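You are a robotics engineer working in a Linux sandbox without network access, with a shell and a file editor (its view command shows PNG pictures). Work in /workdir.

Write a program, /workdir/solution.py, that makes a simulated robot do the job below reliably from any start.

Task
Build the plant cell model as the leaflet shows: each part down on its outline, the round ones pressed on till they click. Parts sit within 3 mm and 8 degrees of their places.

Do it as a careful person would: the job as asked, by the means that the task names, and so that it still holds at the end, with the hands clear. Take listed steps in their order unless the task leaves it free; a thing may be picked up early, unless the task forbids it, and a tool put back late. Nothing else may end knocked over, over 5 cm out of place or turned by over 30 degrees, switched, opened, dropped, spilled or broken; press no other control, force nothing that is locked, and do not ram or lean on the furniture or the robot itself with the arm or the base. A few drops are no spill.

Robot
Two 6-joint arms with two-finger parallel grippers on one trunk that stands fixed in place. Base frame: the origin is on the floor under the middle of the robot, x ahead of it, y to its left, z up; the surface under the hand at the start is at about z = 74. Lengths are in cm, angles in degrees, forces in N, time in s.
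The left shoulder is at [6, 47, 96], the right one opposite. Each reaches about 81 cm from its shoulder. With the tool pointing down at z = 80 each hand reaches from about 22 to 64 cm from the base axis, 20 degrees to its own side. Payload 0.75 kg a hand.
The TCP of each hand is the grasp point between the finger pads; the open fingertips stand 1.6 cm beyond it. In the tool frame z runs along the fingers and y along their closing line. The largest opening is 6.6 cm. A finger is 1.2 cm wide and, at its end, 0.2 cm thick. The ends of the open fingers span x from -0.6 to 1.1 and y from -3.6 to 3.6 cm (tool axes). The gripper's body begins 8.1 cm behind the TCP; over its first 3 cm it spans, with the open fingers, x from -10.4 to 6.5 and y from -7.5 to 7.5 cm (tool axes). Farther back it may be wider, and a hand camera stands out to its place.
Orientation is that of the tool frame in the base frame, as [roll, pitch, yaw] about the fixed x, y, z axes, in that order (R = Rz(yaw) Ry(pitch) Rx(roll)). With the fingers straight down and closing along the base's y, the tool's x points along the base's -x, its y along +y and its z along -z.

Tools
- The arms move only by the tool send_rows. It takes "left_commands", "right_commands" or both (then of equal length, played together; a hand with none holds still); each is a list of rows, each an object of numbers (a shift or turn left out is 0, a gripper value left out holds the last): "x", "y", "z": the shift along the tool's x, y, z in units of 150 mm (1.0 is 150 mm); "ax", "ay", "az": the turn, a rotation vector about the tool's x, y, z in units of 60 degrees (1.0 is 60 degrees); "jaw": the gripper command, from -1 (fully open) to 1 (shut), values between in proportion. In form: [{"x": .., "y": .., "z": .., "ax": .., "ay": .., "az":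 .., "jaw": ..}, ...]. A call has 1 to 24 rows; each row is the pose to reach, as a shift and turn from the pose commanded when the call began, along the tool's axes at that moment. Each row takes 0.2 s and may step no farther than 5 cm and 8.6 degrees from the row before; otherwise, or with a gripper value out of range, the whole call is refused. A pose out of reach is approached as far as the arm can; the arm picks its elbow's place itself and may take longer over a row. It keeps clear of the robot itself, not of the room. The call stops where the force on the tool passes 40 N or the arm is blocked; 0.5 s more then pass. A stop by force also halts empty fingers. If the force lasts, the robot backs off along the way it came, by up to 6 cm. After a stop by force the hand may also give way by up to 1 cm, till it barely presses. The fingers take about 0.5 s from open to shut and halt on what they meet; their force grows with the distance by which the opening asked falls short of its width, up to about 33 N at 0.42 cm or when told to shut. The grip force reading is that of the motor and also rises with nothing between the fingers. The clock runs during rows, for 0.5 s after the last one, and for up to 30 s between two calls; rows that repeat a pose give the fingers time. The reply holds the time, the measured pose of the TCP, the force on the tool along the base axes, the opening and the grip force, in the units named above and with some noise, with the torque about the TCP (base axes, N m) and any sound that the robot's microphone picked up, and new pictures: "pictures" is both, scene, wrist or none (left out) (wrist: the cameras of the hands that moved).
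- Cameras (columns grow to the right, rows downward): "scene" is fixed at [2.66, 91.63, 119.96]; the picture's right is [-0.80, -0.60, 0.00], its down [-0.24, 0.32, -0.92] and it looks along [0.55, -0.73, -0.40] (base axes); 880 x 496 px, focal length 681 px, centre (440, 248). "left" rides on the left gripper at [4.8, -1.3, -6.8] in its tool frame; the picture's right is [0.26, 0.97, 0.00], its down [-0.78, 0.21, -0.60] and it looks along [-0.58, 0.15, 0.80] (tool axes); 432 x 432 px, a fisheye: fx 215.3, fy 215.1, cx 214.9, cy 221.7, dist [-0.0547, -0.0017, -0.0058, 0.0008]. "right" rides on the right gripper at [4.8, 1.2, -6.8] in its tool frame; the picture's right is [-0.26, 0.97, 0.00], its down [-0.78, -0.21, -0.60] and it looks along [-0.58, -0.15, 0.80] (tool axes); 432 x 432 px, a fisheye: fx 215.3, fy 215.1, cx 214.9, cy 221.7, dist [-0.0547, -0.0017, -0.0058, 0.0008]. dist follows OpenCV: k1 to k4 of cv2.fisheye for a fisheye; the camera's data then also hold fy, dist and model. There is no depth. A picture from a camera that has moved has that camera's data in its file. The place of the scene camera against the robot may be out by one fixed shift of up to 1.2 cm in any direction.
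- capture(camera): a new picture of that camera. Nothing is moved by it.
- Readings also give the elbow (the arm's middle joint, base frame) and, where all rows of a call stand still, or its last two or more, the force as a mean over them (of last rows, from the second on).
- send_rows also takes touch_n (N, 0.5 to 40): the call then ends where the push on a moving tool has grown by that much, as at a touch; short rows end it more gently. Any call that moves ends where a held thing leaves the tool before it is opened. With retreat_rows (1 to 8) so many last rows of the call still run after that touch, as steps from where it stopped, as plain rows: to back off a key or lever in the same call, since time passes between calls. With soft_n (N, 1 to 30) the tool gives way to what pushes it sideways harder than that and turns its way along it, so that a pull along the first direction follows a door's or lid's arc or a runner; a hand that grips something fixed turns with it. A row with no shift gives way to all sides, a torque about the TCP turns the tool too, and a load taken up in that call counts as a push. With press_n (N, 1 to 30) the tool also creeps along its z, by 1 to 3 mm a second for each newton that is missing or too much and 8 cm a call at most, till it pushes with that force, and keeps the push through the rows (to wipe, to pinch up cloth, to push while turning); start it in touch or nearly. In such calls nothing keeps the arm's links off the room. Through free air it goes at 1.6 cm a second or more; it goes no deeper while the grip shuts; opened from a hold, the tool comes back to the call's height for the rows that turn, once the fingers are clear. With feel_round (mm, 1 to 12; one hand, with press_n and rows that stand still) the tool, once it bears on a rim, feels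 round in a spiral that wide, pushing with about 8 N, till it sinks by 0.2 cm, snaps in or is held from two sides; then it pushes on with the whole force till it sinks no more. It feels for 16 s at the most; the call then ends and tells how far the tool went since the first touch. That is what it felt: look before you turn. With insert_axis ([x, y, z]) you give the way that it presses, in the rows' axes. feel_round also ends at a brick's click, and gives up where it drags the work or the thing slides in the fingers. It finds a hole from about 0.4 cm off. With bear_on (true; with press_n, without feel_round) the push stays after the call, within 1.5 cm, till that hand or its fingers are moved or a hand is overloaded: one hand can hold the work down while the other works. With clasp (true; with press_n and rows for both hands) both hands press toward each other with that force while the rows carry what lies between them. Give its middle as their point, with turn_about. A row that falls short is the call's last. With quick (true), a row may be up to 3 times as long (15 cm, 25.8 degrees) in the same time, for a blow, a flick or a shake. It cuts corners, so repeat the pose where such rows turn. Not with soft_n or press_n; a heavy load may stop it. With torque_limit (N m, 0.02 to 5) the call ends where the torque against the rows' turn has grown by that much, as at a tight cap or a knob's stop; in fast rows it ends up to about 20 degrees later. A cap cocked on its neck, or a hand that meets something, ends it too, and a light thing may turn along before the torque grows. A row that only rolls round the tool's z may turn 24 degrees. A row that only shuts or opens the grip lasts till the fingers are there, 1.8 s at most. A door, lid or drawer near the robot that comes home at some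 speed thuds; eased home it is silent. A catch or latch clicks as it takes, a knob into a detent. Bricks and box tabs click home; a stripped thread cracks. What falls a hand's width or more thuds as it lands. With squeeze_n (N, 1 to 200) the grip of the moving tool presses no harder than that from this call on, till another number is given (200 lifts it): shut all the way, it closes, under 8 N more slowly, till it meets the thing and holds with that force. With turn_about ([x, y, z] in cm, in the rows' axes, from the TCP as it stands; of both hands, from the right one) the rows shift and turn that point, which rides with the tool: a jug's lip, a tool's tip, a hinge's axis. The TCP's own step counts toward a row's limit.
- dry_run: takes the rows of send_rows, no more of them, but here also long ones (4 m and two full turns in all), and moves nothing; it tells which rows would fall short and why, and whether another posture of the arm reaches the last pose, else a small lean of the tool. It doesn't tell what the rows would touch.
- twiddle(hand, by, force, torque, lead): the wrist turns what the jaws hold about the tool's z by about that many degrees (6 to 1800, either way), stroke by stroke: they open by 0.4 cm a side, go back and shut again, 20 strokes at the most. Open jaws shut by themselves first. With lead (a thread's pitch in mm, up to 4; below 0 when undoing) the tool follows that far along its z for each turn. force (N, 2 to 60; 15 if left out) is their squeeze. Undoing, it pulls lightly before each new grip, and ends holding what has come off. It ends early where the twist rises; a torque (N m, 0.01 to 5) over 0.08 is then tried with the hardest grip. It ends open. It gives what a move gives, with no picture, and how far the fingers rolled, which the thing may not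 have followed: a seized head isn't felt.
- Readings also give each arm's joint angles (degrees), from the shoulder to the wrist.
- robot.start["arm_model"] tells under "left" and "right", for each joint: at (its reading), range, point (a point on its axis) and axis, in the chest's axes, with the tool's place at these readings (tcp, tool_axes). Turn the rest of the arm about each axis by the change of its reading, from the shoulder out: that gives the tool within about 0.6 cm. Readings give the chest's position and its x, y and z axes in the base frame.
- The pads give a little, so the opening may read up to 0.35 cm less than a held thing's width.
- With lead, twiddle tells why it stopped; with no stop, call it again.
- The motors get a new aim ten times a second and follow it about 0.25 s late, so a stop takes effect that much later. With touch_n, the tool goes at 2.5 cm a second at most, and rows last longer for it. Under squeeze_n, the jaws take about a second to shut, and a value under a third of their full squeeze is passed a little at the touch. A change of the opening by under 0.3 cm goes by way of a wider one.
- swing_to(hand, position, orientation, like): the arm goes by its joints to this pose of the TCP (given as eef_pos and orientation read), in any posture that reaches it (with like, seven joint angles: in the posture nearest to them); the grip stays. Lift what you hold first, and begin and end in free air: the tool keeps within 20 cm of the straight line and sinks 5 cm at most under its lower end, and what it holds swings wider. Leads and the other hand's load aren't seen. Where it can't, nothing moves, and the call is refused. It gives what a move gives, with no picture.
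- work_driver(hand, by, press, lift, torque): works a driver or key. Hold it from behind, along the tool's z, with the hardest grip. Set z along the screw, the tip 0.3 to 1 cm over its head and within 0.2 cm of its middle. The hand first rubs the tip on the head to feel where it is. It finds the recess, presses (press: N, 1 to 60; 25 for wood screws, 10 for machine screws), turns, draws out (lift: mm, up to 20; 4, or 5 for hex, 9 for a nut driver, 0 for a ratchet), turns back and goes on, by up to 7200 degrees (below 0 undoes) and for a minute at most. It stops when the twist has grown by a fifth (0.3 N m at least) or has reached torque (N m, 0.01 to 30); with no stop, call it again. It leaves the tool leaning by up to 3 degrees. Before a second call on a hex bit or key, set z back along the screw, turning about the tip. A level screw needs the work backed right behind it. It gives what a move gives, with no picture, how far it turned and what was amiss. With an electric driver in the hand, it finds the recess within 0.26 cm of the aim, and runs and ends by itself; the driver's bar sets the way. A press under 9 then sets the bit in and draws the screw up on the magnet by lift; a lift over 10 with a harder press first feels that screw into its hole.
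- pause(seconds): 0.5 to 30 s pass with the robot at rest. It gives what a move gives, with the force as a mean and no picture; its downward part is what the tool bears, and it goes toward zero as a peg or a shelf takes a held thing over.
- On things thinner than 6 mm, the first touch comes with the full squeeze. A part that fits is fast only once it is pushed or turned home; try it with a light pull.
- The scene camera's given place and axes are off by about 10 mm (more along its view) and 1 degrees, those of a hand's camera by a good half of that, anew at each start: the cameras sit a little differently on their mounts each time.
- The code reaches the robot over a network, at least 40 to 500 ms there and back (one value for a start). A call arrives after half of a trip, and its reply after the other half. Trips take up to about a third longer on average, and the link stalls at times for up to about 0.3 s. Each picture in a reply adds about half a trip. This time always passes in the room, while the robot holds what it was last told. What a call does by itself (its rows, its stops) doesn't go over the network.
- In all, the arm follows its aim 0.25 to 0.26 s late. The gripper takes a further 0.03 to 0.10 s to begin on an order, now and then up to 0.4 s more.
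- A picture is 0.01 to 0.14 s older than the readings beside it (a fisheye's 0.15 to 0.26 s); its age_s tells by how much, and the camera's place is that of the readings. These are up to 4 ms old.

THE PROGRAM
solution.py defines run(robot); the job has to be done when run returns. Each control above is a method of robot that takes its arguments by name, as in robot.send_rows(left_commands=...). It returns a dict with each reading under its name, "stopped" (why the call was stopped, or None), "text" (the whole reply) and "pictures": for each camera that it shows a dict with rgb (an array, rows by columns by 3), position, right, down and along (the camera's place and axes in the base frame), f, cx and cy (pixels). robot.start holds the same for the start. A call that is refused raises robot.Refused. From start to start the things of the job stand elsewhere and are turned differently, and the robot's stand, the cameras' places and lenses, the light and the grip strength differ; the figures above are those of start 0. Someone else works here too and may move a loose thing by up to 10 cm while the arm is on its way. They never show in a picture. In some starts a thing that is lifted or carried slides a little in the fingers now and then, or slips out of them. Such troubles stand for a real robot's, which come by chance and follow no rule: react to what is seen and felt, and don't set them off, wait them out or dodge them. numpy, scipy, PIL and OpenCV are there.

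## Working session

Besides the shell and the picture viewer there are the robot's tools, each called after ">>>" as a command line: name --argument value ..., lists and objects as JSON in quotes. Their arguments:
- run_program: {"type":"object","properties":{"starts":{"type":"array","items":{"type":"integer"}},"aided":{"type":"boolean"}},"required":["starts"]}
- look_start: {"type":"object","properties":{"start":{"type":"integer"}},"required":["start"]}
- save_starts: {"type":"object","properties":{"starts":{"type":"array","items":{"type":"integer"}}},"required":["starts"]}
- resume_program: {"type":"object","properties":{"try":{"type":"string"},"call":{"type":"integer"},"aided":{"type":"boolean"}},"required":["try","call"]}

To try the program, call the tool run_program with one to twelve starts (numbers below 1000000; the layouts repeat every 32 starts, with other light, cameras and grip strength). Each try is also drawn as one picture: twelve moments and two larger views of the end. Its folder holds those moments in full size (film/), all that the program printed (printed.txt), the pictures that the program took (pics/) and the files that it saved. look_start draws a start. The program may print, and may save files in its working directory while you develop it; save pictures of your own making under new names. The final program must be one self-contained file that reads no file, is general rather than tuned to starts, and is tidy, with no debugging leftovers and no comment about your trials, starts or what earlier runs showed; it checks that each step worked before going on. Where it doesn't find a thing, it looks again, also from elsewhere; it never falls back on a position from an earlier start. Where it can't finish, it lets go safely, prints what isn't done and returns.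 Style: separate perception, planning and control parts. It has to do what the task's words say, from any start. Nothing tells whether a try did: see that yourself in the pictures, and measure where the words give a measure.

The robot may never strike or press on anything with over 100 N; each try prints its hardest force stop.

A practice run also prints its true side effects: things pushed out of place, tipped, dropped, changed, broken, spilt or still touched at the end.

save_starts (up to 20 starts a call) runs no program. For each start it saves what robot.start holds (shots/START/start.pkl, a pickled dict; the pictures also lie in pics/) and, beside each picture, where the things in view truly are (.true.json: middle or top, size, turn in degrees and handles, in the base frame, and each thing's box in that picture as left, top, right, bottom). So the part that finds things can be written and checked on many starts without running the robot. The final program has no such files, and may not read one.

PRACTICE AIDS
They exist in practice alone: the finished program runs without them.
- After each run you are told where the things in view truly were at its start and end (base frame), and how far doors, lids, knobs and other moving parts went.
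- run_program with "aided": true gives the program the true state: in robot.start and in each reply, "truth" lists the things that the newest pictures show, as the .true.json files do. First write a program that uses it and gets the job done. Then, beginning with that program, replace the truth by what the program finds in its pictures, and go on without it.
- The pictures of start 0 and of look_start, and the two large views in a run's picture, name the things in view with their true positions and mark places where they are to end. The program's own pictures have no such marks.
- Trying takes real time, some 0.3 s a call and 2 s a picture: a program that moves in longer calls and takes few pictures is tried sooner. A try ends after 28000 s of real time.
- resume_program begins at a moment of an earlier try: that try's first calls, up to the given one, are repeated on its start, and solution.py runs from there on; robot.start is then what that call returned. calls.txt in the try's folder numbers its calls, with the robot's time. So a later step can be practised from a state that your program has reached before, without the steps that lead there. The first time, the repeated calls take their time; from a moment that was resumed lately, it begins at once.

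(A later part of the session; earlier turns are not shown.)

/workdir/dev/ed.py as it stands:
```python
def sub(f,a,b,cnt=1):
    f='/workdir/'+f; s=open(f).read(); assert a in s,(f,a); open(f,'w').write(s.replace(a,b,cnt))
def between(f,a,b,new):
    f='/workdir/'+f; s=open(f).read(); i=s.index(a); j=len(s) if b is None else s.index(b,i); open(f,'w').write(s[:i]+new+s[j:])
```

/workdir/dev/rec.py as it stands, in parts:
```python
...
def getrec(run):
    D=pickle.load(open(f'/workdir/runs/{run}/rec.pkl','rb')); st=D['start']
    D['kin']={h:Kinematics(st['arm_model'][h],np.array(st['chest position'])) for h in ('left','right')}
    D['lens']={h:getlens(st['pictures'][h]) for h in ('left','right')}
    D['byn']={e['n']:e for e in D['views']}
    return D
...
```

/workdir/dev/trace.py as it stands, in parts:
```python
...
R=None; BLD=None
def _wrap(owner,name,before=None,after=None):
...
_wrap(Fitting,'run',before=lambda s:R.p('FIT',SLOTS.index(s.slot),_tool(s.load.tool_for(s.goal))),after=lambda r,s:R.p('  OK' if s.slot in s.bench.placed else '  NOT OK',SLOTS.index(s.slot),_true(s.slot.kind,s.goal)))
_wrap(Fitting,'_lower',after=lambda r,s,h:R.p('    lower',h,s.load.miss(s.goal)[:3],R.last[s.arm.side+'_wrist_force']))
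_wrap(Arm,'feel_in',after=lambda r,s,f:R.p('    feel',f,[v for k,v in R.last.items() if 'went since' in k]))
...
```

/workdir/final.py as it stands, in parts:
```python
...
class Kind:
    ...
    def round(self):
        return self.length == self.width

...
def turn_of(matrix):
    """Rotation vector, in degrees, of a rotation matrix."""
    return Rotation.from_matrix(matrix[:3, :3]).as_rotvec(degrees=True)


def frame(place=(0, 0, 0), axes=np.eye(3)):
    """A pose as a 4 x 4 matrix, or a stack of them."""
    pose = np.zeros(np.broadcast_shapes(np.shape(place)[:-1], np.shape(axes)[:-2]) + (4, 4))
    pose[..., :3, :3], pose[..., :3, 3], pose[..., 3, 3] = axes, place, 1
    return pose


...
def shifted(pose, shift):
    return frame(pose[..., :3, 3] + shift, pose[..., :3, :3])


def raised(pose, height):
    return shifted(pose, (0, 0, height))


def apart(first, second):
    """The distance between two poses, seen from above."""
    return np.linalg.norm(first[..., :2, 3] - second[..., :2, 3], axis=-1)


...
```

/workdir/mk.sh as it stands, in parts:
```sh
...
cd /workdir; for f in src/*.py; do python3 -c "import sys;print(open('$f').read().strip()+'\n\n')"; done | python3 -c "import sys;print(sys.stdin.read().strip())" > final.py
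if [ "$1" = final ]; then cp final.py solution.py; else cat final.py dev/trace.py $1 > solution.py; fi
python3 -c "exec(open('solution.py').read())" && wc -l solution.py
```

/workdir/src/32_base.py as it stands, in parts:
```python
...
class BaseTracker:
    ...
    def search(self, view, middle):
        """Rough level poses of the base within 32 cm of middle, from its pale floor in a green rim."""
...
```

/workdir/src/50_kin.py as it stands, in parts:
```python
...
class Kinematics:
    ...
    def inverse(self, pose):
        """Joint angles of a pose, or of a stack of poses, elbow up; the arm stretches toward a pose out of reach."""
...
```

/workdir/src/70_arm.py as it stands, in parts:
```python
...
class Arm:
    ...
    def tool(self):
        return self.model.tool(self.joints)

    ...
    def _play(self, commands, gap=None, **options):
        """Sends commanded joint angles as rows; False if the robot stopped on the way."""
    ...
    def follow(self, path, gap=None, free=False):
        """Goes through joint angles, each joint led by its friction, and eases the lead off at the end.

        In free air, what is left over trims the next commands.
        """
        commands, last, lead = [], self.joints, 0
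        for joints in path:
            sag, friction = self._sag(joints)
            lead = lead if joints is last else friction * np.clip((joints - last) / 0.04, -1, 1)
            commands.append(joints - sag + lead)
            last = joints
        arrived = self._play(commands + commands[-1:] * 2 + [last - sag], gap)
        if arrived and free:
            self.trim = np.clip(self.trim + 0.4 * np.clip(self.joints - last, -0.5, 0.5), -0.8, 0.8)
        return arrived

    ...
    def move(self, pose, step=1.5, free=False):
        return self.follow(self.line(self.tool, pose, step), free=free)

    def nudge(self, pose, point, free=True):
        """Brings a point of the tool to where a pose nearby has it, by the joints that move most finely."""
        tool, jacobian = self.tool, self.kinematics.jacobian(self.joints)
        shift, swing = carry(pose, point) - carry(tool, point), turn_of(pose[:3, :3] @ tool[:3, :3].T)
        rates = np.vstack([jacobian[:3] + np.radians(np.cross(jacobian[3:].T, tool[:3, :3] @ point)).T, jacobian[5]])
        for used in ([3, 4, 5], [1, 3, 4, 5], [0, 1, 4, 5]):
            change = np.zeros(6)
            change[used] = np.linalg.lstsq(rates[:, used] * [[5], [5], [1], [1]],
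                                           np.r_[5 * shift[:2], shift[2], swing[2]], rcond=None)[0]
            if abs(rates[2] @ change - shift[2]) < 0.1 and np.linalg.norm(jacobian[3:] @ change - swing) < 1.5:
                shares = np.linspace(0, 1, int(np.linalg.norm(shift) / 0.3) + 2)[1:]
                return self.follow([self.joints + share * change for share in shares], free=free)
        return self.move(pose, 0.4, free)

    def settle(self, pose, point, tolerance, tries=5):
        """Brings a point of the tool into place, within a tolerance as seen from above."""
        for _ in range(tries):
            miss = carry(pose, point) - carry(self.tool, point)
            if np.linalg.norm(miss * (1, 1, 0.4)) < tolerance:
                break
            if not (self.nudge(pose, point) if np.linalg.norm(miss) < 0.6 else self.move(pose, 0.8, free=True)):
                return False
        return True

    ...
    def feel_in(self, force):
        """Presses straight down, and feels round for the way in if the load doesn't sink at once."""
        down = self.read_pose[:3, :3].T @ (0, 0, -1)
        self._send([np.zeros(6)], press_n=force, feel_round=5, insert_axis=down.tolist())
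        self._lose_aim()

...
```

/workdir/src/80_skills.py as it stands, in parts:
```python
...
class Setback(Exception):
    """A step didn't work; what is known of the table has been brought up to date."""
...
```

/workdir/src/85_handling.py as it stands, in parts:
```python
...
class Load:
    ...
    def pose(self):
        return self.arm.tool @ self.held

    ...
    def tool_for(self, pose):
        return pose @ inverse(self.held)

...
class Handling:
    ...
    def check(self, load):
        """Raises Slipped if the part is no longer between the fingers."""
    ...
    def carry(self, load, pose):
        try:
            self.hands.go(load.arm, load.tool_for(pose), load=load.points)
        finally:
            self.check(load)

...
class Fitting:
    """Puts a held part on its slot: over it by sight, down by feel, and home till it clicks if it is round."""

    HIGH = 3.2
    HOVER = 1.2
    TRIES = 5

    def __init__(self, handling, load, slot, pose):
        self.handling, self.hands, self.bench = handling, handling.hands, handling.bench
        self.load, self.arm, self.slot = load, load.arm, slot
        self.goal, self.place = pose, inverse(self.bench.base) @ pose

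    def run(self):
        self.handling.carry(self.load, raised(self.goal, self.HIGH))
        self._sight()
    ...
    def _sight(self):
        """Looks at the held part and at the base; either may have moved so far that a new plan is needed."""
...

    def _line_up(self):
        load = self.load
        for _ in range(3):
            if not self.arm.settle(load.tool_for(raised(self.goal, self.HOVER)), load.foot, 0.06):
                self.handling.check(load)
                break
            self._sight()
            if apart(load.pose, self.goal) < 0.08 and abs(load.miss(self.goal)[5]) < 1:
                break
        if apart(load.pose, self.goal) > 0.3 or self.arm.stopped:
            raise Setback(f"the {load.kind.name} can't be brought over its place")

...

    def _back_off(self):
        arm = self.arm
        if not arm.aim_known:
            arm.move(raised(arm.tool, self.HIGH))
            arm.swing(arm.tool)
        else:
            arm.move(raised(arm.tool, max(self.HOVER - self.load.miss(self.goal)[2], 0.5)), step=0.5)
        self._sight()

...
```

```bash
cd /workdir/dev; cat > c9.py <<'E'
from rec import *
import re
for run in sys.argv[1:]:
    D=getrec(run); L=open(f'/workdir/runs/{run}/log.txt').read().split('\n')
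    for l in L:
        w=l[10:].split()
        if w and w[0]=='lower' and float(w[1])>0:
            n=int(l[:4]); _,k,r=D['calls'][n-1]; h='left' if 'left_commands' in k else 'right'
            p=[c for c in D['calls'][:n-1] if c[0]!='capture'][-1][2]
            q=lambda r:D['kin'][h].inverse(frame(r[h+'_eef_pos'],Rotation.from_euler('xyz',r[h+'_orientation'],degrees=True).as_matrix()))
            print(n,h[0],np.round(q(r)-q(p),2),re.search(r'\[(.*?)\]',l).group(0))
E
python3 c9.py 012_start2 | head -24; cat ../src/50_kin.py
```

```text
68 r [ 0.01  0.41 -0.03 -0.05 -0.68  0.07] [ 0.13 -0.13  0.75]
93 l [-0.01  0.77 -0.28 -0.17 -0.88  0.05] [ 0.24 -0.08  0.72]
104 l [-0.01  0.74 -0.15  0.13 -0.65 -0.24] [-0.08  0.05  0.5 ]
122 l [ 0.02  1.06 -0.16  0.17 -0.52  0.03] [-0.03 -0.05  0.33]
143 r [ 0.    0.51 -0.05 -0.   -1.06  0.07] [0.05 0.24 0.74]
152 r [ 0.02  0.63 -0.14  0.02 -1.1  -0.02] [0.02 0.27 0.73]
171 l [ 0.05  0.83 -0.43 -0.14 -0.4   0.4 ] [ 0.06 -0.1   0.58]
180 l [ 0.03  0.61 -0.02 -0.14 -0.44  0.39] [ 0.   -0.03  0.59]
191 l [ 0.02  1.07  0.2   0.15 -1.28 -0.03] [-0.08 -0.01  0.15]
209 l [-0.03  0.58 -0.3  -0.03 -0.41  0.11] [ 0.12 -0.09  0.71]
214 l [-0.02  1.08 -0.39  0.12 -0.56  0.  ] [ 0.01 -0.03  0.35]
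235 r [ 0.03  1.33 -0.1  -0.39 -1.1   0.36] [-0.01  0.   -0.03]
270 l [ 0.    1.06 -0.3   0.03 -0.76 -0.18] [-0.01 -0.02  0.26]
298 r [ 0.04  1.08 -0.11 -0.18 -0.62  0.45] [-0.05 -0.01  0.23]
340 l [ 0.03  1.15 -0.    0.1  -1.08 -0.03] [ 0.02 -0.06  0.25]
361 r [ 0.03  0.34  0.47 -0.16 -0.88  0.15] [-0.04  0.03  0.59]
367 r [-0.01  0.6   0.    0.18 -0.66 -0.01] [0.04 0.06 0.59]
372 r [-0.02  0.57  0.09 -0.23 -1.36  0.24] [0.22 0.12 0.71]
397 r [-0.06  0.6  -0.09 -0.12 -0.85  0.13] [-0.13 -0.13  0.67]
404 r [-0.1   0.8  -0.06 -0.   -1.04  0.43] [-0.12 -0.11  0.58]
410 r [-0.08  0.8   0.02 -0.13 -0.86  0.01] [-0.09 -0.05  0.58]
432 l [-0.01  1.26 -0.02  0.05 -1.33 -0.05] [-0.06 -0.02  0.17]
455 l [-0.01  0.56 -0.09 -0.1  -0.96 -0.05] [ 0.22 -0.07  0.69]
475 l [ 0.03  1.18 -0.01  0.05 -1.08  0.13] [-0.03 -0.02 -0.01]
# ======================================================================
# The arms' geometry and its calibration
# ======================================================================

class Kinematics:
    """One arm's geometry as its motors read it."""

    def __init__(self, model, chest):
        upright, points, axes, limits = np.eye(4), [], [], []
        for angle, point, axis, span in zip(model["at"], model["point"], model["axis"], model["range"]):
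            if any(axis):
                points.append(carry(upright, point) + chest)
                axes.append(np.round(upright[:3, :3] @ axis))
                limits.append(span)
                upright = upright @ self._about(np.array(point), -angle * unit(np.array(axis)))
        self.points, self.axes, self.limits = np.array(points), np.array(axes), np.array(limits)
        self.tip = carry(upright, model["tcp"]) + chest
        self.shoulder = self.points[1]
        upper = self.points[2] - self.shoulder
        self.upper_arm, self.crank = np.hypot(upper[0], upper[2]), bearing((upper[2], upper[0]))
        self.forearm = self.points[4, 2] - self.points[2, 2]
        self.hand = self.tip[2] - self.points[4, 2]

    @staticmethod
    def _about(point, vector):
        axes = turn(vector)
        return frame(point - axes @ point, axes)

    def chain(self, joints):
        """The tool's pose, and a point and the axis of each joint."""
        pose, points, axes = np.eye(4), [], []
        for angle, point, axis in zip(joints, self.points, self.axes):
            points.append(carry(pose, point))
            axes.append(pose[:3, :3] @ axis)
            pose = pose @ self._about(point, angle * axis)
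        return pose @ frame(self.tip), np.array(points), np.array(axes)

    def forward(self, joints):
        return self.chain(joints)[0]

    def wrist(self, pose):
        """From the shoulder to the wrist."""
        return pose[..., :3, 3] - self.hand * pose[..., :3, 2] - self.shoulder

    def inverse(self, pose):
        """Joint angles of a pose, or of a stack of poses, elbow up; the arm stretches toward a pose out of reach."""
        x, y, z = np.moveaxis(self.wrist(pose), -1, 0)
        a, b = self.upper_arm, self.forearm
        bend = np.arccos(np.clip((x * x + y * y + z * z - a * a - b * b) / (2 * a * b), -1, 0.985))
        waist, lift = bearing((x, y)), bearing((z, np.hypot(x, y))) - bearing((a + b * np.cos(bend), b * np.sin(bend)))
        forearm = tool_axes(waist, 180 - lift - np.degrees(bend))
        rest = np.moveaxis(np.swapaxes(forearm, -1, -2) @ pose[..., :3, :3], (-2, -1), (0, 1))
        hand = bearing(rest[:2, 2]), bearing((rest[2, 2], np.hypot(*rest[:2, 2]))), bearing((-rest[2, 0], rest[2, 1]))
        return np.stack([waist, lift - self.crank, np.degrees(bend) + self.crank, *hand], -1) * self.axes.sum(1)

    def jacobian(self, joints):
        """Shift (cm) and turn (degrees) of the tool per degree of each joint."""
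        pose, points, axes = self.chain(joints)
        return np.c_[np.radians(np.cross(axes, pose[:3, 3] - points)), axes].T

    def leverage(self, joints):
        """The lever of the hand's weight about each joint, about 1 when stretched out."""
        pose, points, axes = self.chain(joints)
        middle = pose[:3, 3] - self.hand / 2 * pose[:3, 2]
        return (np.cross(middle - points, (0, 0, -1)) * axes).sum(1) / (1, 50, 30, 10, 10, 10)


class ArmModel:
    """Where a hand and its camera truly are for given readings: joint offsets, sag and the camera's seat."""

    SPREAD = np.r_[1.5, 1.0, 1.0, 3.0, 2.0, 3.0,
                   1e-3, 0.4, 0.4, 0.5, 0.5, 1e-3,
                   0.5, 0.5, 0.9, 0.6, 0.6, 0.6]

    def __init__(self, kinematics, mount):
        self.kinematics, self.given_mount = kinematics, mount
        self.values = np.zeros(len(self.SPREAD))

    @property
    def mount(self):
        return self.given_mount @ twist(self.values[12:])

    @property
    def offsets(self):
        return self.values[:6]

    def bias(self, joints):
        return self.offsets + self.values[6:12] * self.kinematics.leverage(joints)

    def tool(self, joints):
        return self.kinematics.forward(joints + self.bias(joints))

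    def camera(self, joints):
        return self.tool(joints) @ self.mount

    def joints(self, tool):
        true = self.kinematics.inverse(tool)
        return true - self.bias(true)


class Calibration:
    """Fits the arms' models to sights of the cell base, which lies level on the table."""

    def __init__(self, models):
        self.models = models
        self.sights = []
        self.series = 0

    def add_sight(self, model, joints, base_in_camera):
        self.sights.append((model, joints, model.kinematics.leverage(joints), base_in_camera, self.series))

    def note_base_moved(self):
        self.series += 1

    def _misses(self, all_values):
        values_of = dict(zip(self.models, np.split(all_values, len(self.models))))
        misses, groups = [], {}
        for model, joints, leverage, base_in_camera, series in self.sights:
            values = values_of[model]
            tool = model.kinematics.forward(joints + values[:6] + values[6:12] * leverage)
            base = tool @ model.given_mount @ twist(values[12:]) @ base_in_camera
            misses += [(base[2, 3] - FLOOR_Z) / 0.12, *(np.degrees(base[:2, 2]) / 0.25)]
            groups.setdefault(series, []).append(base)
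        for bases in groups.values():
            places = np.array([[*base[:2, 3], yaw_of(inverse(bases[0]) @ base)] for base in bases])
            misses += list(((places - places.mean(0)) / (0.15, 0.15, 0.35)).ravel())
        return np.array(misses)

    def solve(self):
        values = np.concatenate([model.values for model in self.models])
        spread = np.tile(ArmModel.SPREAD, len(self.models))
        for tolerance in (20, 4, 2):
            misses = self._misses(values)
            jacobian = np.stack([self._misses(values + 1e-4 * step) - misses for step in np.eye(len(values))], 1) * 1e4
            trust = 1 / (1 + np.square(misses / tolerance))
            normal = jacobian.T @ (jacobian * trust[:, None]) + np.diag(spread ** -2)
            values = values - np.linalg.solve(normal, jacobian.T @ (trust * misses) + values / spread ** 2)
        for model, part in zip(self.models, np.split(values, len(self.models))):
            model.values = part
```

```bash
cd /workdir/dev; cat > e1.py <<'E'
from ed import *
sub('src/70_arm.py','''        arrived = self._play(commands + commands[-1:] * 2 + [last - sag], gap)
''','''        commands += commands[-1:] * 2 + [last - sag]
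        idle = np.ptp([self.joints, *path], axis=0) < 1e-6
        arrived = self._play(np.where(idle, self.kinematics.inverse(self.aim), commands), gap)
''')
between('src/70_arm.py','    def nudge(','    def settle(','''    def _rates(self, point):
        """Shift of a point of the tool, and turn of the tool, per degree of each joint."""
        jacobian = self.kinematics.jacobian(self.joints)
        return jacobian[:3] + np.radians(np.cross(jacobian[3:].T, self.tool[:3, :3] @ point)).T, jacobian[3:]

    def _creep(self, change, distance, free=False):
        return self.follow([self.joints + share * change for share in np.linspace(0, 1, int(distance / 0.3) + 2)[1:]], free=free)

    def nudge(self, pose, point, free=True):
        """Brings a point of the tool to where a pose nearby has it, by the joints that move most finely."""
        tool, (shifts, swings) = self.tool, self._rates(point)
        shift, swing = carry(pose, point) - carry(tool, point), turn_of(pose[:3, :3] @ tool[:3, :3].T)
        for used in ([3, 4, 5], [1, 3, 4, 5], [0, 1, 4, 5]):
            change = np.zeros(6)
            change[used] = np.linalg.lstsq(np.vstack([5 * shifts[:2], shifts[2], swings[2]])[:, used],
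                                           np.r_[5 * shift[:2], shift[2], swing[2]], rcond=None)[0]
            if abs(shifts[2] @ change - shift[2]) < 0.1 and np.linalg.norm(swings @ change - swing) < 1.5:
                return self._creep(change, np.linalg.norm(shift), free)
        return self.move(pose, 0.4, free)

    def sinking_way(self, point):
        """The line, per cm of height, on which the shoulder alone moves a point of the tool."""
        way = self._rates(point)[0][:, 1]
        return way / way[2]

    def sink(self, point, depth):
        """Lowers a point of the tool by the shoulder alone, so that friction can't bend its way."""
        return self._creep(-depth / self._rates(point)[0][2, 1] * np.eye(6)[1], depth)

''')
between('src/85_handling.py','    def _line_up(self):','    def _back_off(','''    @property
    def _height(self):
        return self.load.miss(self.goal)[2]

    @property
    def _hover(self):
        """Where the part waits so as to sink squarely onto its peg or rib."""
        entry = 0.65 if self.slot.kind.round else 0.55
        above = np.clip(self._height, self.HOVER - 0.15, self.HOVER + 0.1) - entry
        return shifted(raised(self.goal, entry), above * self.arm.sinking_way(self.load.foot))

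    def _line_up(self):
        load = self.load
        for _ in range(4):
            if not self.arm.settle(load.tool_for(self._hover), load.foot, 0.05, tries=4):
                self.handling.check(load)
                break
            self._sight()
            if apart(load.pose, self._hover) < 0.07 and abs(load.miss(self.goal)[5]) < 1:
                break
        if apart(load.pose, self._hover) > 0.3 or self.arm.stopped:
            raise Setback(f"the {load.kind.name} can't be brought over its place")

    def _enter(self):
        """Lowers the part, and presses it down if it passes over its peg or rib."""
        self.arm.last_sound = None
        self.arm.sink(self.load.foot, self._height - 0.2)
        self.handling.check(self.load)
        if self._height > 0.5 and not self._clicked:
            return False
        self.arm.nudge(self.load.tool_for(raised(self.goal, -0.4 if self.slot.kind.round else -0.25)), self.load.foot, free=False)
        self.handling.check(self.load)
        return True

    @property
    def _clicked(self):
        return (self.arm.last_sound or "").endswith("snap")

    def _snap_on(self, attempt):
        if (self._enter() or attempt >= self.PLAIN_TRIES) and not self._clicked:
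            self.arm.feel_in(12 + 2 * attempt)
        return self._clicked

    def _lay_on(self, attempt):
        if not self._enter():
            if attempt < self.PLAIN_TRIES:
                return False
            self.arm.feel_in(5)
        self._sight()
        miss = self.load.miss(self.goal)
        return np.linalg.norm(miss[:2]) < 0.25 and miss[2] < 0.35 and np.linalg.norm(miss[3:5]) < 7

''')
sub('src/85_handling.py','    TRIES = 5\n','    TRIES = 6\n    PLAIN_TRIES = 3\n')
sub('src/85_handling.py','max(self.HOVER - self.load.miss(self.goal)[2], 0.5)','max(self.HOVER - self._height, 0.5)')
sub('dev/trace.py',"""_wrap(Fitting,'_lower',after=lambda r,s,h:R.p('    lower',h,s.load.miss(s.goal)[:3],R.last[s.arm.side+'_wrist_force']))""",
"""FIT=None
_wrap(Fitting,'_enter',before=lambda s:globals().__setitem__('FIT',s),after=lambda r,s:r and R.p('    lower 0',s.load.miss(s.goal)[:3],R.last[s.arm.side+'_wrist_force']))
_wrap(Arm,'sink',before=lambda s,*a:R.p('    hover',FIT.load.miss(FIT._hover)[:3]),after=lambda r,s,*a:R.p('    lower 1',FIT.load.miss(FIT.goal)[:3],R.last[s.side+'_wrist_force']))""")
E
python3 e1.py; cd ..; ./mk.sh; cat src/40_bench.py src/36_find.py
```

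```text
2300 solution.py
# ======================================================================
# Perception: what is known of the table
# ======================================================================

@dataclass
class Bench:
    """The cell base, the slots that hold their parts, and the sightings of loose parts."""
    base: np.ndarray
    terrain: Terrain = None
    parts: list = field(default_factory=list)
    placed: list = field(default_factory=list)

    @property
    def open_slots(self):
        return [slot for slot in SLOTS if slot not in self.placed]

    @property
    def placed_parts(self):
        return [Part(slot.kind, self.base @ slot.pose) for slot in self.placed]

    def ground(self, point):
        """The height at which a part would stand at that point."""
        if off_base(self.base, point) < 0:
            return FLOOR_Z
        if self.terrain is None:
            return TABLE_Z + Terrain.TRAY_FLOOR / 2
        return min(self.terrain.at(self.terrain.heights, point), TABLE_Z + Terrain.TRAY_FLOOR)

    def wanted(self, kind):
        return sum(slot.kind == kind for slot in self.open_slots)

    def loose(self, kind):
        """The surest sightings of a kind, as many as the model still needs."""
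        sightings = [part for part in self.parts if part.kind == kind]
        return sorted(sightings, key=lambda part: -part.sureness)[:self.wanted(kind)]

    @property
    def loose_parts(self):
        return [part for kind in KINDS for part in self.loose(kind)]

    def update(self, view, kinds=KINDS):
        """Takes in what a view shows of the loose parts, and doubts those that it should show and doesn't."""
        finder, kinds = PartFinder(view, self.ground), [kind for kind in kinds if self.wanted(kind)]
        missed = [part for part in self.parts if part.kind in kinds and finder.shows(part)]
        for seen in finder.find(kinds, missed):
            if any(apart(seen.pose, part.pose) < 1 and part.kind == seen.kind for part in self.placed_parts):
                continue
            known = [part for part in self.parts if part.kind == seen.kind and apart(part.pose, seen.pose) < 2]
            if not known:
                self.parts.append(seen)
                continue
            part = known[0]
            if seen.sureness > part.sureness - 0.25 or part in missed:
                part.move_to(seen.pose)
            part.sureness = min(max(part.sureness, seen.sureness) + 0.15 * min(part.sureness, seen.sureness), 1)
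            missed = [other for other in missed if other is not part]
        for part in missed:
            part.sureness *= 0.5
        self.parts = [part for part in distinct(self.parts) if part.sureness >= 0.3]


@dataclass(eq=False)
class Part:
    """A loose part, with the pose of its foot in the room and how sure that sighting is."""
    kind: Kind
    pose: np.ndarray
    sureness: float = 1.0
    failed_headings: list = field(default_factory=list)

    @property
    def middle(self):
        return carry(self.pose, (0, 0, self.kind.height / 2))

    @property
    def upright(self):
        return lean_of(self.pose) < 8

    @property
    def body(self):
        return carry(self.pose, SHAPES[self.kind].cloud)

    def move_to(self, pose):
        """Takes a newly seen pose, the way round that is nearest to the old one."""
        twist_round = wrap(yaw_of(inverse(self.pose) @ pose))
        back = twist_round if self.kind.round else twist_round - wrap(twist_round, 180)
        self.pose = pose @ frame(axes=level_axes(-back))
        if lean_of(self.pose) < 3:
            self.pose = levelled(self.pose, self.pose[2, 3])

    def footprint(self, margin=0.0):
        """Points whose convex hull, seen from above, is the part grown by a margin."""
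        body = self.body
        return body + margin * unit((body - self.middle) * (1, 1, 0))


def tint_miss(kind, tints):
    """How far tints are from those that a kind of part shows."""
    span = np.subtract(kind.deep, kind.pale)
    rest = tints[..., :2] - kind.pale
    rest = rest - np.clip(rest @ span / (span @ span), 0, 1)[..., None] * span
    shade = tints[..., 2] - np.clip(tints[..., 2], *kind.brightness)
    return np.sqrt(np.square(rest).sum(-1) + np.square(0.4 * shade)) / max(np.linalg.norm(kind.tint[:2]) / 0.4, 1)


def is_wood(tints):
    """Wood keeps its hue in shade and glare, which only deepen or pale it."""
    paleness = tints[..., 1]
    return ((abs(tints[..., 0] + 0.4 * paleness) < 0.085) & (paleness > -0.25) & (paleness < 0.17)
            & (tints[..., 2] > -1.0))


def is_floor(tints):
    return (np.linalg.norm(tints[..., :2] - View.FLOOR_TINT[:2], axis=-1) < 0.13) & (tints[..., 2] > -1.0)


class PartFinder:
    """Finds the loose parts in one view: spots of their colour first, then their outline round each spot."""

    SCALE = 3.0

    def __init__(self, view, ground):
        self.view, self.base, self.ground = view, view.base, ground
        eye = view.pose[:3, 3]
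        self.grid = level_grid(eye, max(1.45 * (eye[2] - TABLE_Z), 20), TABLE_Z + 1.5, self.SCALE)
        on_base = off_base(self.base, self.grid) < 0
        self.grid[on_base, 2] += FLOOR_HEIGHT
        self.tint, self.seen = view.from_above(view.tint, self.grid)

    def _blurred(self, radius):
        weight = self.seen.astype(np.float32)
        total, count = (cv2.GaussianBlur(image, (0, 0), radius * self.SCALE)
                        for image in (self.tint * weight[..., None], weight))
        return total / np.maximum(count, 1e-3)[..., None]

    def spots(self, kind, most=8):
        inner, outer = self._blurred(0.22 * kind.width), self._blurred(0.7 * kind.width + 0.5)
        contrast = ((inner - outer) @ unit(kind.tint) * (tint_miss(kind, inner) < 0.17) * self.seen).astype(np.float32)
        size = 2 * int(kind.length * self.SCALE / 2) + 1
        peaks = (contrast >= cv2.dilate(contrast, np.ones((size, size)))) & (contrast > 0.12 * np.linalg.norm(kind.tint))
        return self.grid[peaks][np.argsort(-contrast[peaks])[:most]]

    def _surround(self, shape, pose):
        """The share of bare ground round an outline."""
        view = self.view
        pixels = view.lens.pixels(carry(pose, shape.outline(pose, 24)[0]))
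        per_cm = view.lens.focal[0] / np.linalg.norm(pose[:3, 3])
        ring = pixels + unit(pixels - pixels.mean(0)) * per_cm * np.array([0.6, 1.0])[:, None, None]
        tints = sample(view.tint, ring)[view.is_clear(ring)]
        near_base = off_base(self.base, (view.pose @ pose)[:3, 3]) < 1
        return (is_wood(tints) | (is_floor(tints) & near_base)).sum() / max(len(tints), 12)

    def examine(self, kind, spot, rests=(np.eye(3),)):
        """The part of that kind that best fits round a spot, in one of the given ways of resting."""
        view, shape = self.view, SHAPES[kind]
        ground = self.ground(spot)
        sight = spot - view.pose[:3, 3]
        spot = spot + 0.7 * unit(sight) * (1, 1, 0)
        into_camera, poses = inverse(view.pose), []
        for rest in rests:
            turns = [0] if kind.round and rest[2, 2] > 0.9 else range(0, 180 if rest[2, 2] > 0.9 else 360, 12)
            for yaw in turns:
                axes = turn((0, 0, yaw)) @ rest
                place = np.r_[spot[:2] - axes[:2, 2] * kind.height / 2, ground - (shape.cloud @ axes[2]).min()]
                poses.append(into_camera @ frame(place, axes))
        step = max(0.17, 2 * np.linalg.norm(poses[0][:3, 3]) / view.lens.focal[0])
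        rough, score = shape.search(view, poses, lattice(1.3 + 0.1 * kind.length, step, view.pose[:2, :3]))
        if score < 0.3:
            return None
        upright = lean_of(view.pose @ rough) < 1
        fit = shape.fit(view, rough, (0.6, 0.6, 0.35, 0.3, 0.3, 8) if upright else (0.4, 0.4, 0.4, 5, 5, 5))
        tints = shape.tints(view, fit.pose)
        if len(tints) < 40:
            return None
        misses = {other: tint_miss(other, tints.mean(0)) for other in KINDS}
        colour = np.exp(-np.square(misses[kind] / 0.15)) * (misses[kind] < min(misses.values()) + 0.04)
        near = np.interp(np.linalg.norm(fit.pose[:3, 3]), (14, 17), (0.85, 0))
        alone = np.interp(self._surround(shape, fit.pose), (0.3, 0.75), (near, 1))
        return Part(kind, view.pose @ fit.pose, fit.support * colour * alone)

    def find(self, kinds, expected):
        """The parts of some kinds that the view shows, also looked for where some are expected."""
        spots = [(kind, spot) for kind in kinds for spot in self.spots(kind)]
        spots += [(part.kind, part.middle) for part in expected
                  if all(kind != part.kind or np.linalg.norm((spot - part.middle)[:2]) > 1 for kind, spot in spots)]
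        parts = [self.examine(kind, spot) for kind, spot in spots]
        return distinct([part for part in parts if part and part.sureness >= 0.3])

    def shows(self, part):
        """Whether the part would be in plain sight."""
        near = apart(part.pose, self.view.pose) < 1.2 * (self.view.pose[2, 3] - TABLE_Z)
        return near and self.view.is_clear(self.view.pixels(part.body[::8])).mean() > 0.85


def distinct(parts):
    """The surest of the sightings at each place."""
    kept = []
    for part in sorted(parts, key=lambda part: -part.sureness):
        if all(np.linalg.norm((part.middle - other.middle)[:2]) > 0.5 * (part.kind.width + other.kind.width)
               for other in kept):
            kept.append(part)
    return kept


def refit_standing(view, kind, guess, ground, reach, yaws=(0,)):
    """The pose in the room, and the support, of a part that stands within reach of a guess, at about a height."""
    shape, into_camera = SHAPES[kind], inverse(view.pose)
    sight = carry(guess, (0, 0, kind.height / 2)) - view.pose[:3, 3]
    shifts, results = lattice(reach, 0.12, guess[:3, :2].T @ view.pose[:3, :3]), []
    for rise in (-0.25, 0, 0.25, 0.5):
        seen = into_camera @ shifted(guess, sight * (ground + rise - guess[2, 3]) / sight[2])
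        rough, score = shape.search(view, seen @ frame(axes=level_axes((0,) if kind.round else yaws)), shifts)
        fit = shape.fit(view, rough, (0.4, 0.4, 0.15, 0.3, 0.3, 6))
        pose = view.pose @ fit.pose
        results.append((fit.support + 0.3 * score - 0.4 * (pose[2, 3] - ground - 0.1) ** 2, pose, fit.support))
    return max(results, key=lambda result: result[0])[1:]


def refit_held(view, kind, held):
    """The pose in the tool, and the support, of a held part that may have slid or swung between the fingers."""
    shape, from_tool, pivot = SHAPES[kind], inverse(view.fingers.mount), frame(GRIP_POINT)
    above = -1.0 if kind.dome else 0.5

    def play(shift, swing):
        steps = np.diag([shift, 0.03, shift, 0.3, swing, 0.3])
        return np.array([twist_of(inverse(held) @ pivot @ twist(step) @ inverse(pivot) @ held) for step in steps])

    fit = shape.fit(view, from_tool @ held, play(0.07, 0.6), above)
    if fit.support < 0.8:
        swung = [from_tool @ pivot @ frame(axes=turn((0, swing, 0))) @ inverse(pivot) @ held for swing in range(-36, 37, 6)]
        rough, _ = shape.search(view, swung, lattice(1.2, 0.12, from_tool[:3, [0, 2]].T), above)
        slid = shape.fit(view, rough, play(0.3, 3), above)
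        fit = slid if slid.support > max(fit.support + 0.15, 0.6) else fit
    return view.fingers.mount @ fit.pose, fit.support


def seat_support(view, kind, seat):
    """From 0 to 1: how plainly a view shows a part right at a pose in the room."""
    shape = SHAPES[kind]
    fit = shape.fit(view, inverse(view.pose) @ seat, (0.05, 0.05, 0.03, 0.2, 0.2, 1), above=0.6)
    tints = shape.tints(view, fit.pose)
    return fit.support * (is_floor(tints).sum() < 0.5 * len(tints) or kind is STARCH)
```

>>> run_program --starts '[0,1,3,4,5,7]' --aided true

```text
start 0: the program ran to its end; ended at 1214 s after 532 calls; force stops 0; side effects: none; picture: runs/013_start0/film.png
truly, at the start (base frame, cm): cell base middle [56.8, 11.7, 75.3], turned -95.0 degrees; blue vacuole middle [51.5, -14.9, 75.9], turned 162.0 degrees; green chloroplast middle [37.8, -1.7, 74.9], turned -10.0 degrees; green chloroplast middle [37.9, 47.6, 74.9], turned 82.0 degrees; green chloroplast middle [32.6, -20.1, 74.9], turned -150.0 degrees; orange mitochondrion middle [34.9, 35.1, 74.9], turned -164.0 degrees; orange mitochondrion middle [44.7, -31.6, 74.9], turned 8.0 degrees; orange mitochondrion middle [76.1, 50.3, 74.9], turned -48.0 degrees; pink golgi body middle [41.7, -8.6, 74.9], turned 176.0 degrees; teal reticulum middle [56.0, 35.6, 75.5], turned -133.0 degrees; yellow reticulum middle [50.7, 49.9, 75.5], turned -93.0 degrees; purple nucleus middle [66.6, 35.6, 76.0], turned 31.0 degrees; red vesicle middle [58.5, 44.8, 75.5], turned -76.0 degrees; red vesicle middle [63.9, -9.3, 75.5], turned 47.0 degrees; white starch grain middle [39.6, -27.3, 75.0], turned -90.0 degrees; black nucleolus middle [76.8, 43.2, 74.8], turned -83.0 degrees
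truly, at the end (base frame, cm): cell base middle [35.8, 12.2, 75.3], turned -94.0 degrees; blue vacuole middle [35.6, 9.0, 77.3], turned -94.0 degrees; green chloroplast middle [41.9, 4.0, 76.9], turned -109.0 degrees; green chloroplast middle [43.5, 15.9, 76.9], turned -86.0 degrees; green chloroplast middle [35.0, 0.9, 76.9], turned -4.0 degrees; orange mitochondrion middle [43.6, 21.7, 76.9], turned 116.0 degrees; orange mitochondrion middle [28.5, 5.4, 76.9], turned 74.0 degrees; orange mitochondrion middle [42.1, 10.0, 76.9], turned 106.0 degrees; pink golgi body middle [29.1, 11.8, 76.9], turned -84.0 degrees; teal reticulum middle [32.8, 21.1, 76.9], turned -102.0 degrees; yellow reticulum middle [28.5, 19.2, 76.9], turned -93.0 degrees; purple nucleus middle [38.1, 20.6, 77.5], turned 105.0 degrees; red vesicle middle [29.6, 1.5, 76.9], turned 117.0 degrees; red vesicle middle [31.8, 15.8, 76.9], turned 75.0 degrees; white starch grain middle [39.6, 15.5, 77.0], turned -111.0 degrees; black nucleolus middle [38.1, 20.6, 79.1], turned -152.0 degrees

start 1: the program ran to its end; ended at 1076 s after 483 calls; force stops 0; side effects: none; picture: runs/013_start1/film.png
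truly, at the start (base frame, cm): cell base middle [51.0, 3.0, 75.3], turned -90.0 degrees; blue vacuole middle [60.9, -30.6, 75.9], turned 81.0 degrees; green chloroplast middle [34.5, -29.2, 74.9], turned -179.0 degrees; green chloroplast middle [56.6, 23.6, 75.5], turned 9.0 degrees; green chloroplast middle [36.0, -18.5, 74.9], turned 33.0 degrees; orange mitochondrion middle [31.2, -4.8, 74.9], turned 148.0 degrees; orange mitochondrion middle [41.1, -40.5, 74.9], turned 1.0 degrees; orange mitochondrion middle [49.9, 44.5, 74.9], turned 155.0 degrees; pink golgi body middle [47.6, -21.2, 75.5], turned 19.0 degrees; teal reticulum middle [27.2, 31.5, 74.9], turned -89.0 degrees; yellow reticulum middle [66.6, 47.8, 74.9], turned 65.0 degrees; purple nucleus middle [72.4, 32.5, 75.4], turned 89.0 degrees; red vesicle middle [36.9, 18.0, 74.9], turned -103.0 degrees; red vesicle middle [54.1, -33.0, 75.5], turned -137.0 degrees; white starch grain middle [64.3, -14.1, 75.0], turned -156.0 degrees; black nucleolus middle [56.9, 34.4, 75.4], turned 162.0 degrees
truly, at the end (base frame, cm): cell base middle [37.0, 3.4, 75.3], turned -90.0 degrees; blue vacuole middle [37.1, 0.2, 77.3], turned 91.0 degrees; green chloroplast middle [37.1, -7.9, 76.9], turned -179.0 degrees; green chloroplast middle [44.5, 7.6, 76.9], turned -82.0 degrees; green chloroplast middle [43.6, -4.4, 76.9], turned 75.0 degrees; orange mitochondrion middle [30.3, -3.8, 76.9], turned 79.0 degrees; orange mitochondrion middle [43.4, 1.6, 76.9], turned -70.0 degrees; orange mitochondrion middle [44.1, 13.4, 76.9], turned -61.0 degrees; pink golgi body middle [30.4, 2.6, 76.9], turned 101.0 degrees; teal reticulum middle [33.4, 12.1, 76.9], turned -98.0 degrees; yellow reticulum middle [29.2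, 9.9, 76.9], turned 90.0 degrees; purple nucleus middle [38.7, 12.0, 77.5], turned 144.0 degrees; red vesicle middle [32.8, 6.8, 76.9], turned 116.0 degrees; red vesicle middle [31.6, -7.6, 76.9], turned -17.0 degrees; white starch grain middle [40.6, 7.0, 77.0], turned -139.0 degrees; black nucleolus middle [38.7, 12.0, 79.1], turned 170.0 degrees

start 3: the program ran to its end; ended at 1409 s after 638 calls; force stops 0; side effects: none; picture: runs/013_start3/film.png
truly, at the start (base frame, cm): cell base middle [42.5, 0.4, 75.3], turned -10.0 degrees; blue vacuole middle [51.9, -30.2, 75.9], turned -67.0 degrees; green chloroplast middle [44.1, -43.6, 74.9], turned -156.0 degrees; green chloroplast middle [41.2, 37.5, 75.5], turned -87.0 degrees; green chloroplast middle [58.0, -18.5, 75.5], turned -32.0 degrees; orange mitochondrion middle [63.8, 17.2, 74.9], turned -104.0 degrees; orange mitochondrion middle [42.3, -30.8, 75.5], turned 121.0 degrees; orange mitochondrion middle [34.4, 25.8, 74.9], turned 136.0 degrees; pink golgi body middle [65.1, -39.8, 74.9], turned 86.0 degrees; teal reticulum middle [45.2, 25.9, 75.5], turned -26.0 degrees; yellow reticulum middle [68.9, 31.8, 74.9], turned -77.0 degrees; purple nucleus middle [69.1, 41.9, 75.4], turned -18.0 degrees; red vesicle middle [52.5, 30.3, 75.5], turned -33.0 degrees; red vesicle middle [64.0, -12.4, 74.9], turned -62.0 degrees; white starch grain middle [36.6, -18.2, 75.0], turned 74.0 degrees; black nucleolus middle [55.8, 25.0, 75.4], turned -34.0 degrees
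truly, at the end (base frame, cm): cell base middle [39.7, 0.0, 75.3], turned -10.0 degrees; blue vacuole middle [42.9, -0.4, 77.3], turned 169.0 degrees; green chloroplast middle [50.9, -2.0, 76.9], turned 79.0 degrees; green chloroplast middle [48.6, 5.1, 76.9], turned -25.0 degrees; green chloroplast middle [37.0, 8.1, 76.9], turned -2.0 degrees; orange mitochondrion middle [42.7, 5.9, 76.9], turned -170.0 degrees; orange mitochondrion middle [45.6, -8.0, 76.9], turned 158.0 degrees; orange mitochondrion middle [31.2, 8.9, 76.9], turned -160.0 degrees; pink golgi body middle [39.4, -6.6, 76.9], turned 179.0 degrees; teal reticulum middle [30.4, -2.0, 76.9], turned 162.0 degrees; yellow reticulum middle [31.9, -6.4, 76.9], turned -11.0 degrees; purple nucleus middle [31.6, 3.3, 77.5], turned -72.0 degrees; red vesicle middle [35.6, -3.5, 76.9], turned -61.0 degrees; red vesicle middle [49.6, -7.4, 76.9], turned -43.0 degrees; white starch grain middle [36.8, 4.2, 77.0], turned -14.0 degrees; black nucleolus middle [31.6, 3.3, 79.1], turned -113.0 degrees

start 4: the program ran to its end; ended at 1150 s after 585 calls; force stops 0; side effects: none; picture: runs/013_start4/film.png
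truly, at the start (base frame, cm): cell base middle [51.0, -7.0, 75.3], turned -90.0 degrees; blue vacuole middle [61.0, -39.8, 75.9], turned -88.0 degrees; green chloroplast middle [31.4, -37.8, 74.9], turned -11.0 degrees; green chloroplast middle [51.9, 25.9, 75.5], turned 119.0 degrees; green chloroplast middle [35.0, -18.5, 74.9], turned -126.0 degrees; orange mitochondrion middle [33.6, 18.8, 74.9], turned -99.0 degrees; orange mitochondrion middle [29.5, -30.6, 74.9], turned -99.0 degrees; orange mitochondrion middle [44.6, 14.6, 75.5], turned 132.0 degrees; pink golgi body middle [40.7, -50.7, 74.9], turned 15.0 degrees; teal reticulum middle [43.3, 27.1, 75.5], turned -88.0 degrees; yellow reticulum middle [29.9, 11.5, 74.9], turned 53.0 degrees; purple nucleus middle [60.4, 24.7, 76.0], turned 126.0 degrees; red vesicle middle [48.2, 31.6, 75.5], turned -170.0 degrees; red vesicle middle [65.5, -22.0, 74.9], turned 92.0 degrees; white starch grain middle [52.4, -27.6, 75.6], turned -48.0 degrees; black nucleolus middle [47.1, 24.2, 75.4], turned 152.0 degrees
truly, at the end (base frame, cm): cell base middle [37.2, -7.5, 75.3], turned -91.0 degrees; blue vacuole middle [37.2, -10.7, 77.3], turned 92.0 degrees; green chloroplast middle [37.1, -18.8, 76.9], turned -1.0 degrees; green chloroplast middle [44.7, -3.4, 76.9], turned 97.0 degrees; green chloroplast middle [43.7, -15.4, 76.9], turned -105.0 degrees; orange mitochondrion middle [43.5, -9.4, 76.9], turned -71.0 degrees; orange mitochondrion middle [30.3, -14.6, 76.9], turned -102.0 degrees; orange mitochondrion middle [44.4, 2.4, 76.9], turned 118.0 degrees; pink golgi body middle [30.6, -8.2, 76.9], turned 100.0 degrees; teal reticulum middle [33.7, 1.3, 76.9], turned -99.0 degrees; yellow reticulum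 middle [29.5, -0.9, 76.9], turned -91.0 degrees; purple nucleus middle [39.0, 1.1, 77.5], turned 96.0 degrees; red vesicle middle [31.5, -18.5, 76.9], turned 102.0 degrees; red vesicle middle [33.0, -4.1, 76.9], turned -122.0 degrees; white starch grain middle [40.8, -3.9, 77.0], turned -81.0 degrees; black nucleolus middle [39.0, 1.1, 79.1], turned 137.0 degrees

start 5: the program ran to its end; ended at 845 s after 484 calls; force stops 0; side effects: none; picture: runs/013_start5/film.png
truly, at the start (base frame, cm): cell base middle [45.2, 7.1, 75.3], turned -175.0 degrees; blue vacuole middle [53.0, -32.7, 75.9], turned 159.0 degrees; green chloroplast middle [34.0, -17.4, 74.9], turned -5.0 degrees; green chloroplast middle [42.6, 25.0, 75.5], turned 102.0 degrees; green chloroplast middle [60.4, -23.8, 75.5], turned 109.0 degrees; orange mitochondrion middle [34.7, 32.4, 74.9], turned 130.0 degrees; orange mitochondrion middle [34.7, -33.6, 74.9], turned -133.0 degrees; orange mitochondrion middle [68.7, 35.1, 74.9], turned -52.0 degrees; pink golgi body middle [35.1, -40.7, 74.9], turned 155.0 degrees; teal reticulum middle [37.2, 49.4, 74.9], turned 134.0 degrees; yellow reticulum middle [46.8, 25.9, 75.5], turned -102.0 degrees; purple nucleus middle [45.9, 39.7, 76.0], turned -101.0 degrees; red vesicle middle [64.0, 19.5, 74.9], turned 124.0 degrees; red vesicle middle [63.6, -12.0, 74.9], turned 8.0 degrees; white starch grain middle [63.4, -41.4, 75.0], turned -136.0 degrees; black nucleolus middle [47.4, 33.5, 75.4], turned -123.0 degrees
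truly, at the end (base frame, cm): cell base middle [40.0, 6.8, 75.3], turned -176.0 degrees; blue vacuole middle [36.8, 6.5, 77.3], turned 4.0 degrees; green chloroplast middle [32.8, -0.4, 76.9], turned -11.0 degrees; green chloroplast middle [28.8, 5.9, 76.9], turned 94.0 degrees; green chloroplast middle [44.8, -0.4, 76.9], turned 12.0 degrees; orange mitochondrion middle [32.4, 13.0, 76.9], turned 172.0 degrees; orange mitochondrion middle [50.6, 0.4, 76.9], turned 34.0 degrees; orange mitochondrion middle [38.7, 0.2, 76.9], turned 24.0 degrees; pink golgi body middle [38.8, 13.2, 76.9], turned 14.0 degrees; teal reticulum middle [48.6, 11.0, 76.9], turned 176.0 degrees; yellow reticulum middle [46.1, 14.9, 76.9], turned 4.0 degrees; purple nucleus middle [48.7, 5.6, 77.5], turned -128.0 degrees; red vesicle middle [43.1, 11.2, 76.9], turned 99.0 degrees; red vesicle middle [28.7, 11.4, 76.9], turned 58.0 degrees; white starch grain middle [43.9, 3.4, 77.0], turned -72.0 degrees; black nucleolus middle [48.7, 5.6, 79.1], turned -148.0 degrees

start 7: the program ran to its end; ended at 959 s after 456 calls; force stops 0; side effects: none; picture: runs/013_start7/film.png
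truly, at the start (base frame, cm): cell base middle [51.4, 1.8, 75.3], turned -90.0 degrees; blue vacuole middle [60.3, -29.7, 75.9], turned 82.0 degrees; green chloroplast middle [32.3, 4.0, 74.9], turned 114.0 degrees; green chloroplast middle [59.1, 34.4, 75.5], turned 156.0 degrees; green chloroplast middle [31.0, -34.7, 74.9], turned -61.0 degrees; orange mitochondrion middle [49.2, 40.8, 75.5], turned -27.0 degrees; orange mitochondrion middle [40.9, -39.5, 74.9], turned 62.0 degrees; orange mitochondrion middle [25.0, 25.4, 74.9], turned 31.0 degrees; pink golgi body middle [31.5, -10.6, 74.9], turned 90.0 degrees; teal reticulum middle [42.8, 51.1, 74.9], turned -98.0 degrees; yellow reticulum middle [38.6, 43.5, 74.9], turned 86.0 degrees; purple nucleus middle [59.5, 28.5, 76.0], turned -90.0 degrees; red vesicle middle [37.3, 10.0, 74.9], turned -65.0 degrees; red vesicle middle [55.5, -16.7, 75.5], turned 97.0 degrees; white starch grain middle [68.6, -38.7, 75.0], turned -50.0 degrees; black nucleolus middle [45.5, 26.3, 75.4], turned -42.0 degrees
truly, at the end (base frame, cm): cell base middle [38.1, 2.4, 75.3], turned -90.0 degrees; blue vacuole middle [38.1, -0.8, 77.3], turned 91.0 degrees; green chloroplast middle [38.2, -8.9, 76.9], turned 0.0 degrees; green chloroplast middle [45.5, 6.6, 76.9], turned 98.0 degrees; green chloroplast middle [44.7, -5.3, 76.9], turned -104.0 degrees; orange mitochondrion middle [45.2, 12.4, 76.9], turned -60.0 degrees; orange mitochondrion middle [31.3, -4.8, 76.9], turned 78.0 degrees; orange mitochondrion middle [44.5, 0.6, 76.9], turned 110.0 degrees; pink golgi body middle [31.5, 1.6, 76.9], turned 101.0 degrees; teal reticulum middle [34.4, 11.1, 76.9], turned 82.0 degrees; yellow reticulum middle [30.3, 8.9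, 76.9], turned -89.0 degrees; purple nucleus middle [39.8, 11.0, 77.5], turned 61.0 degrees; red vesicle middle [33.8, 5.8, 76.9], turned -170.0 degrees; red vesicle middle [32.6, -8.7, 76.9], turned -90.0 degrees; white starch grain middle [41.6, 6.0, 77.0], turned -18.0 degrees; black nucleolus middle [39.8, 11.0, 79.1], turned 19.0 degrees
```

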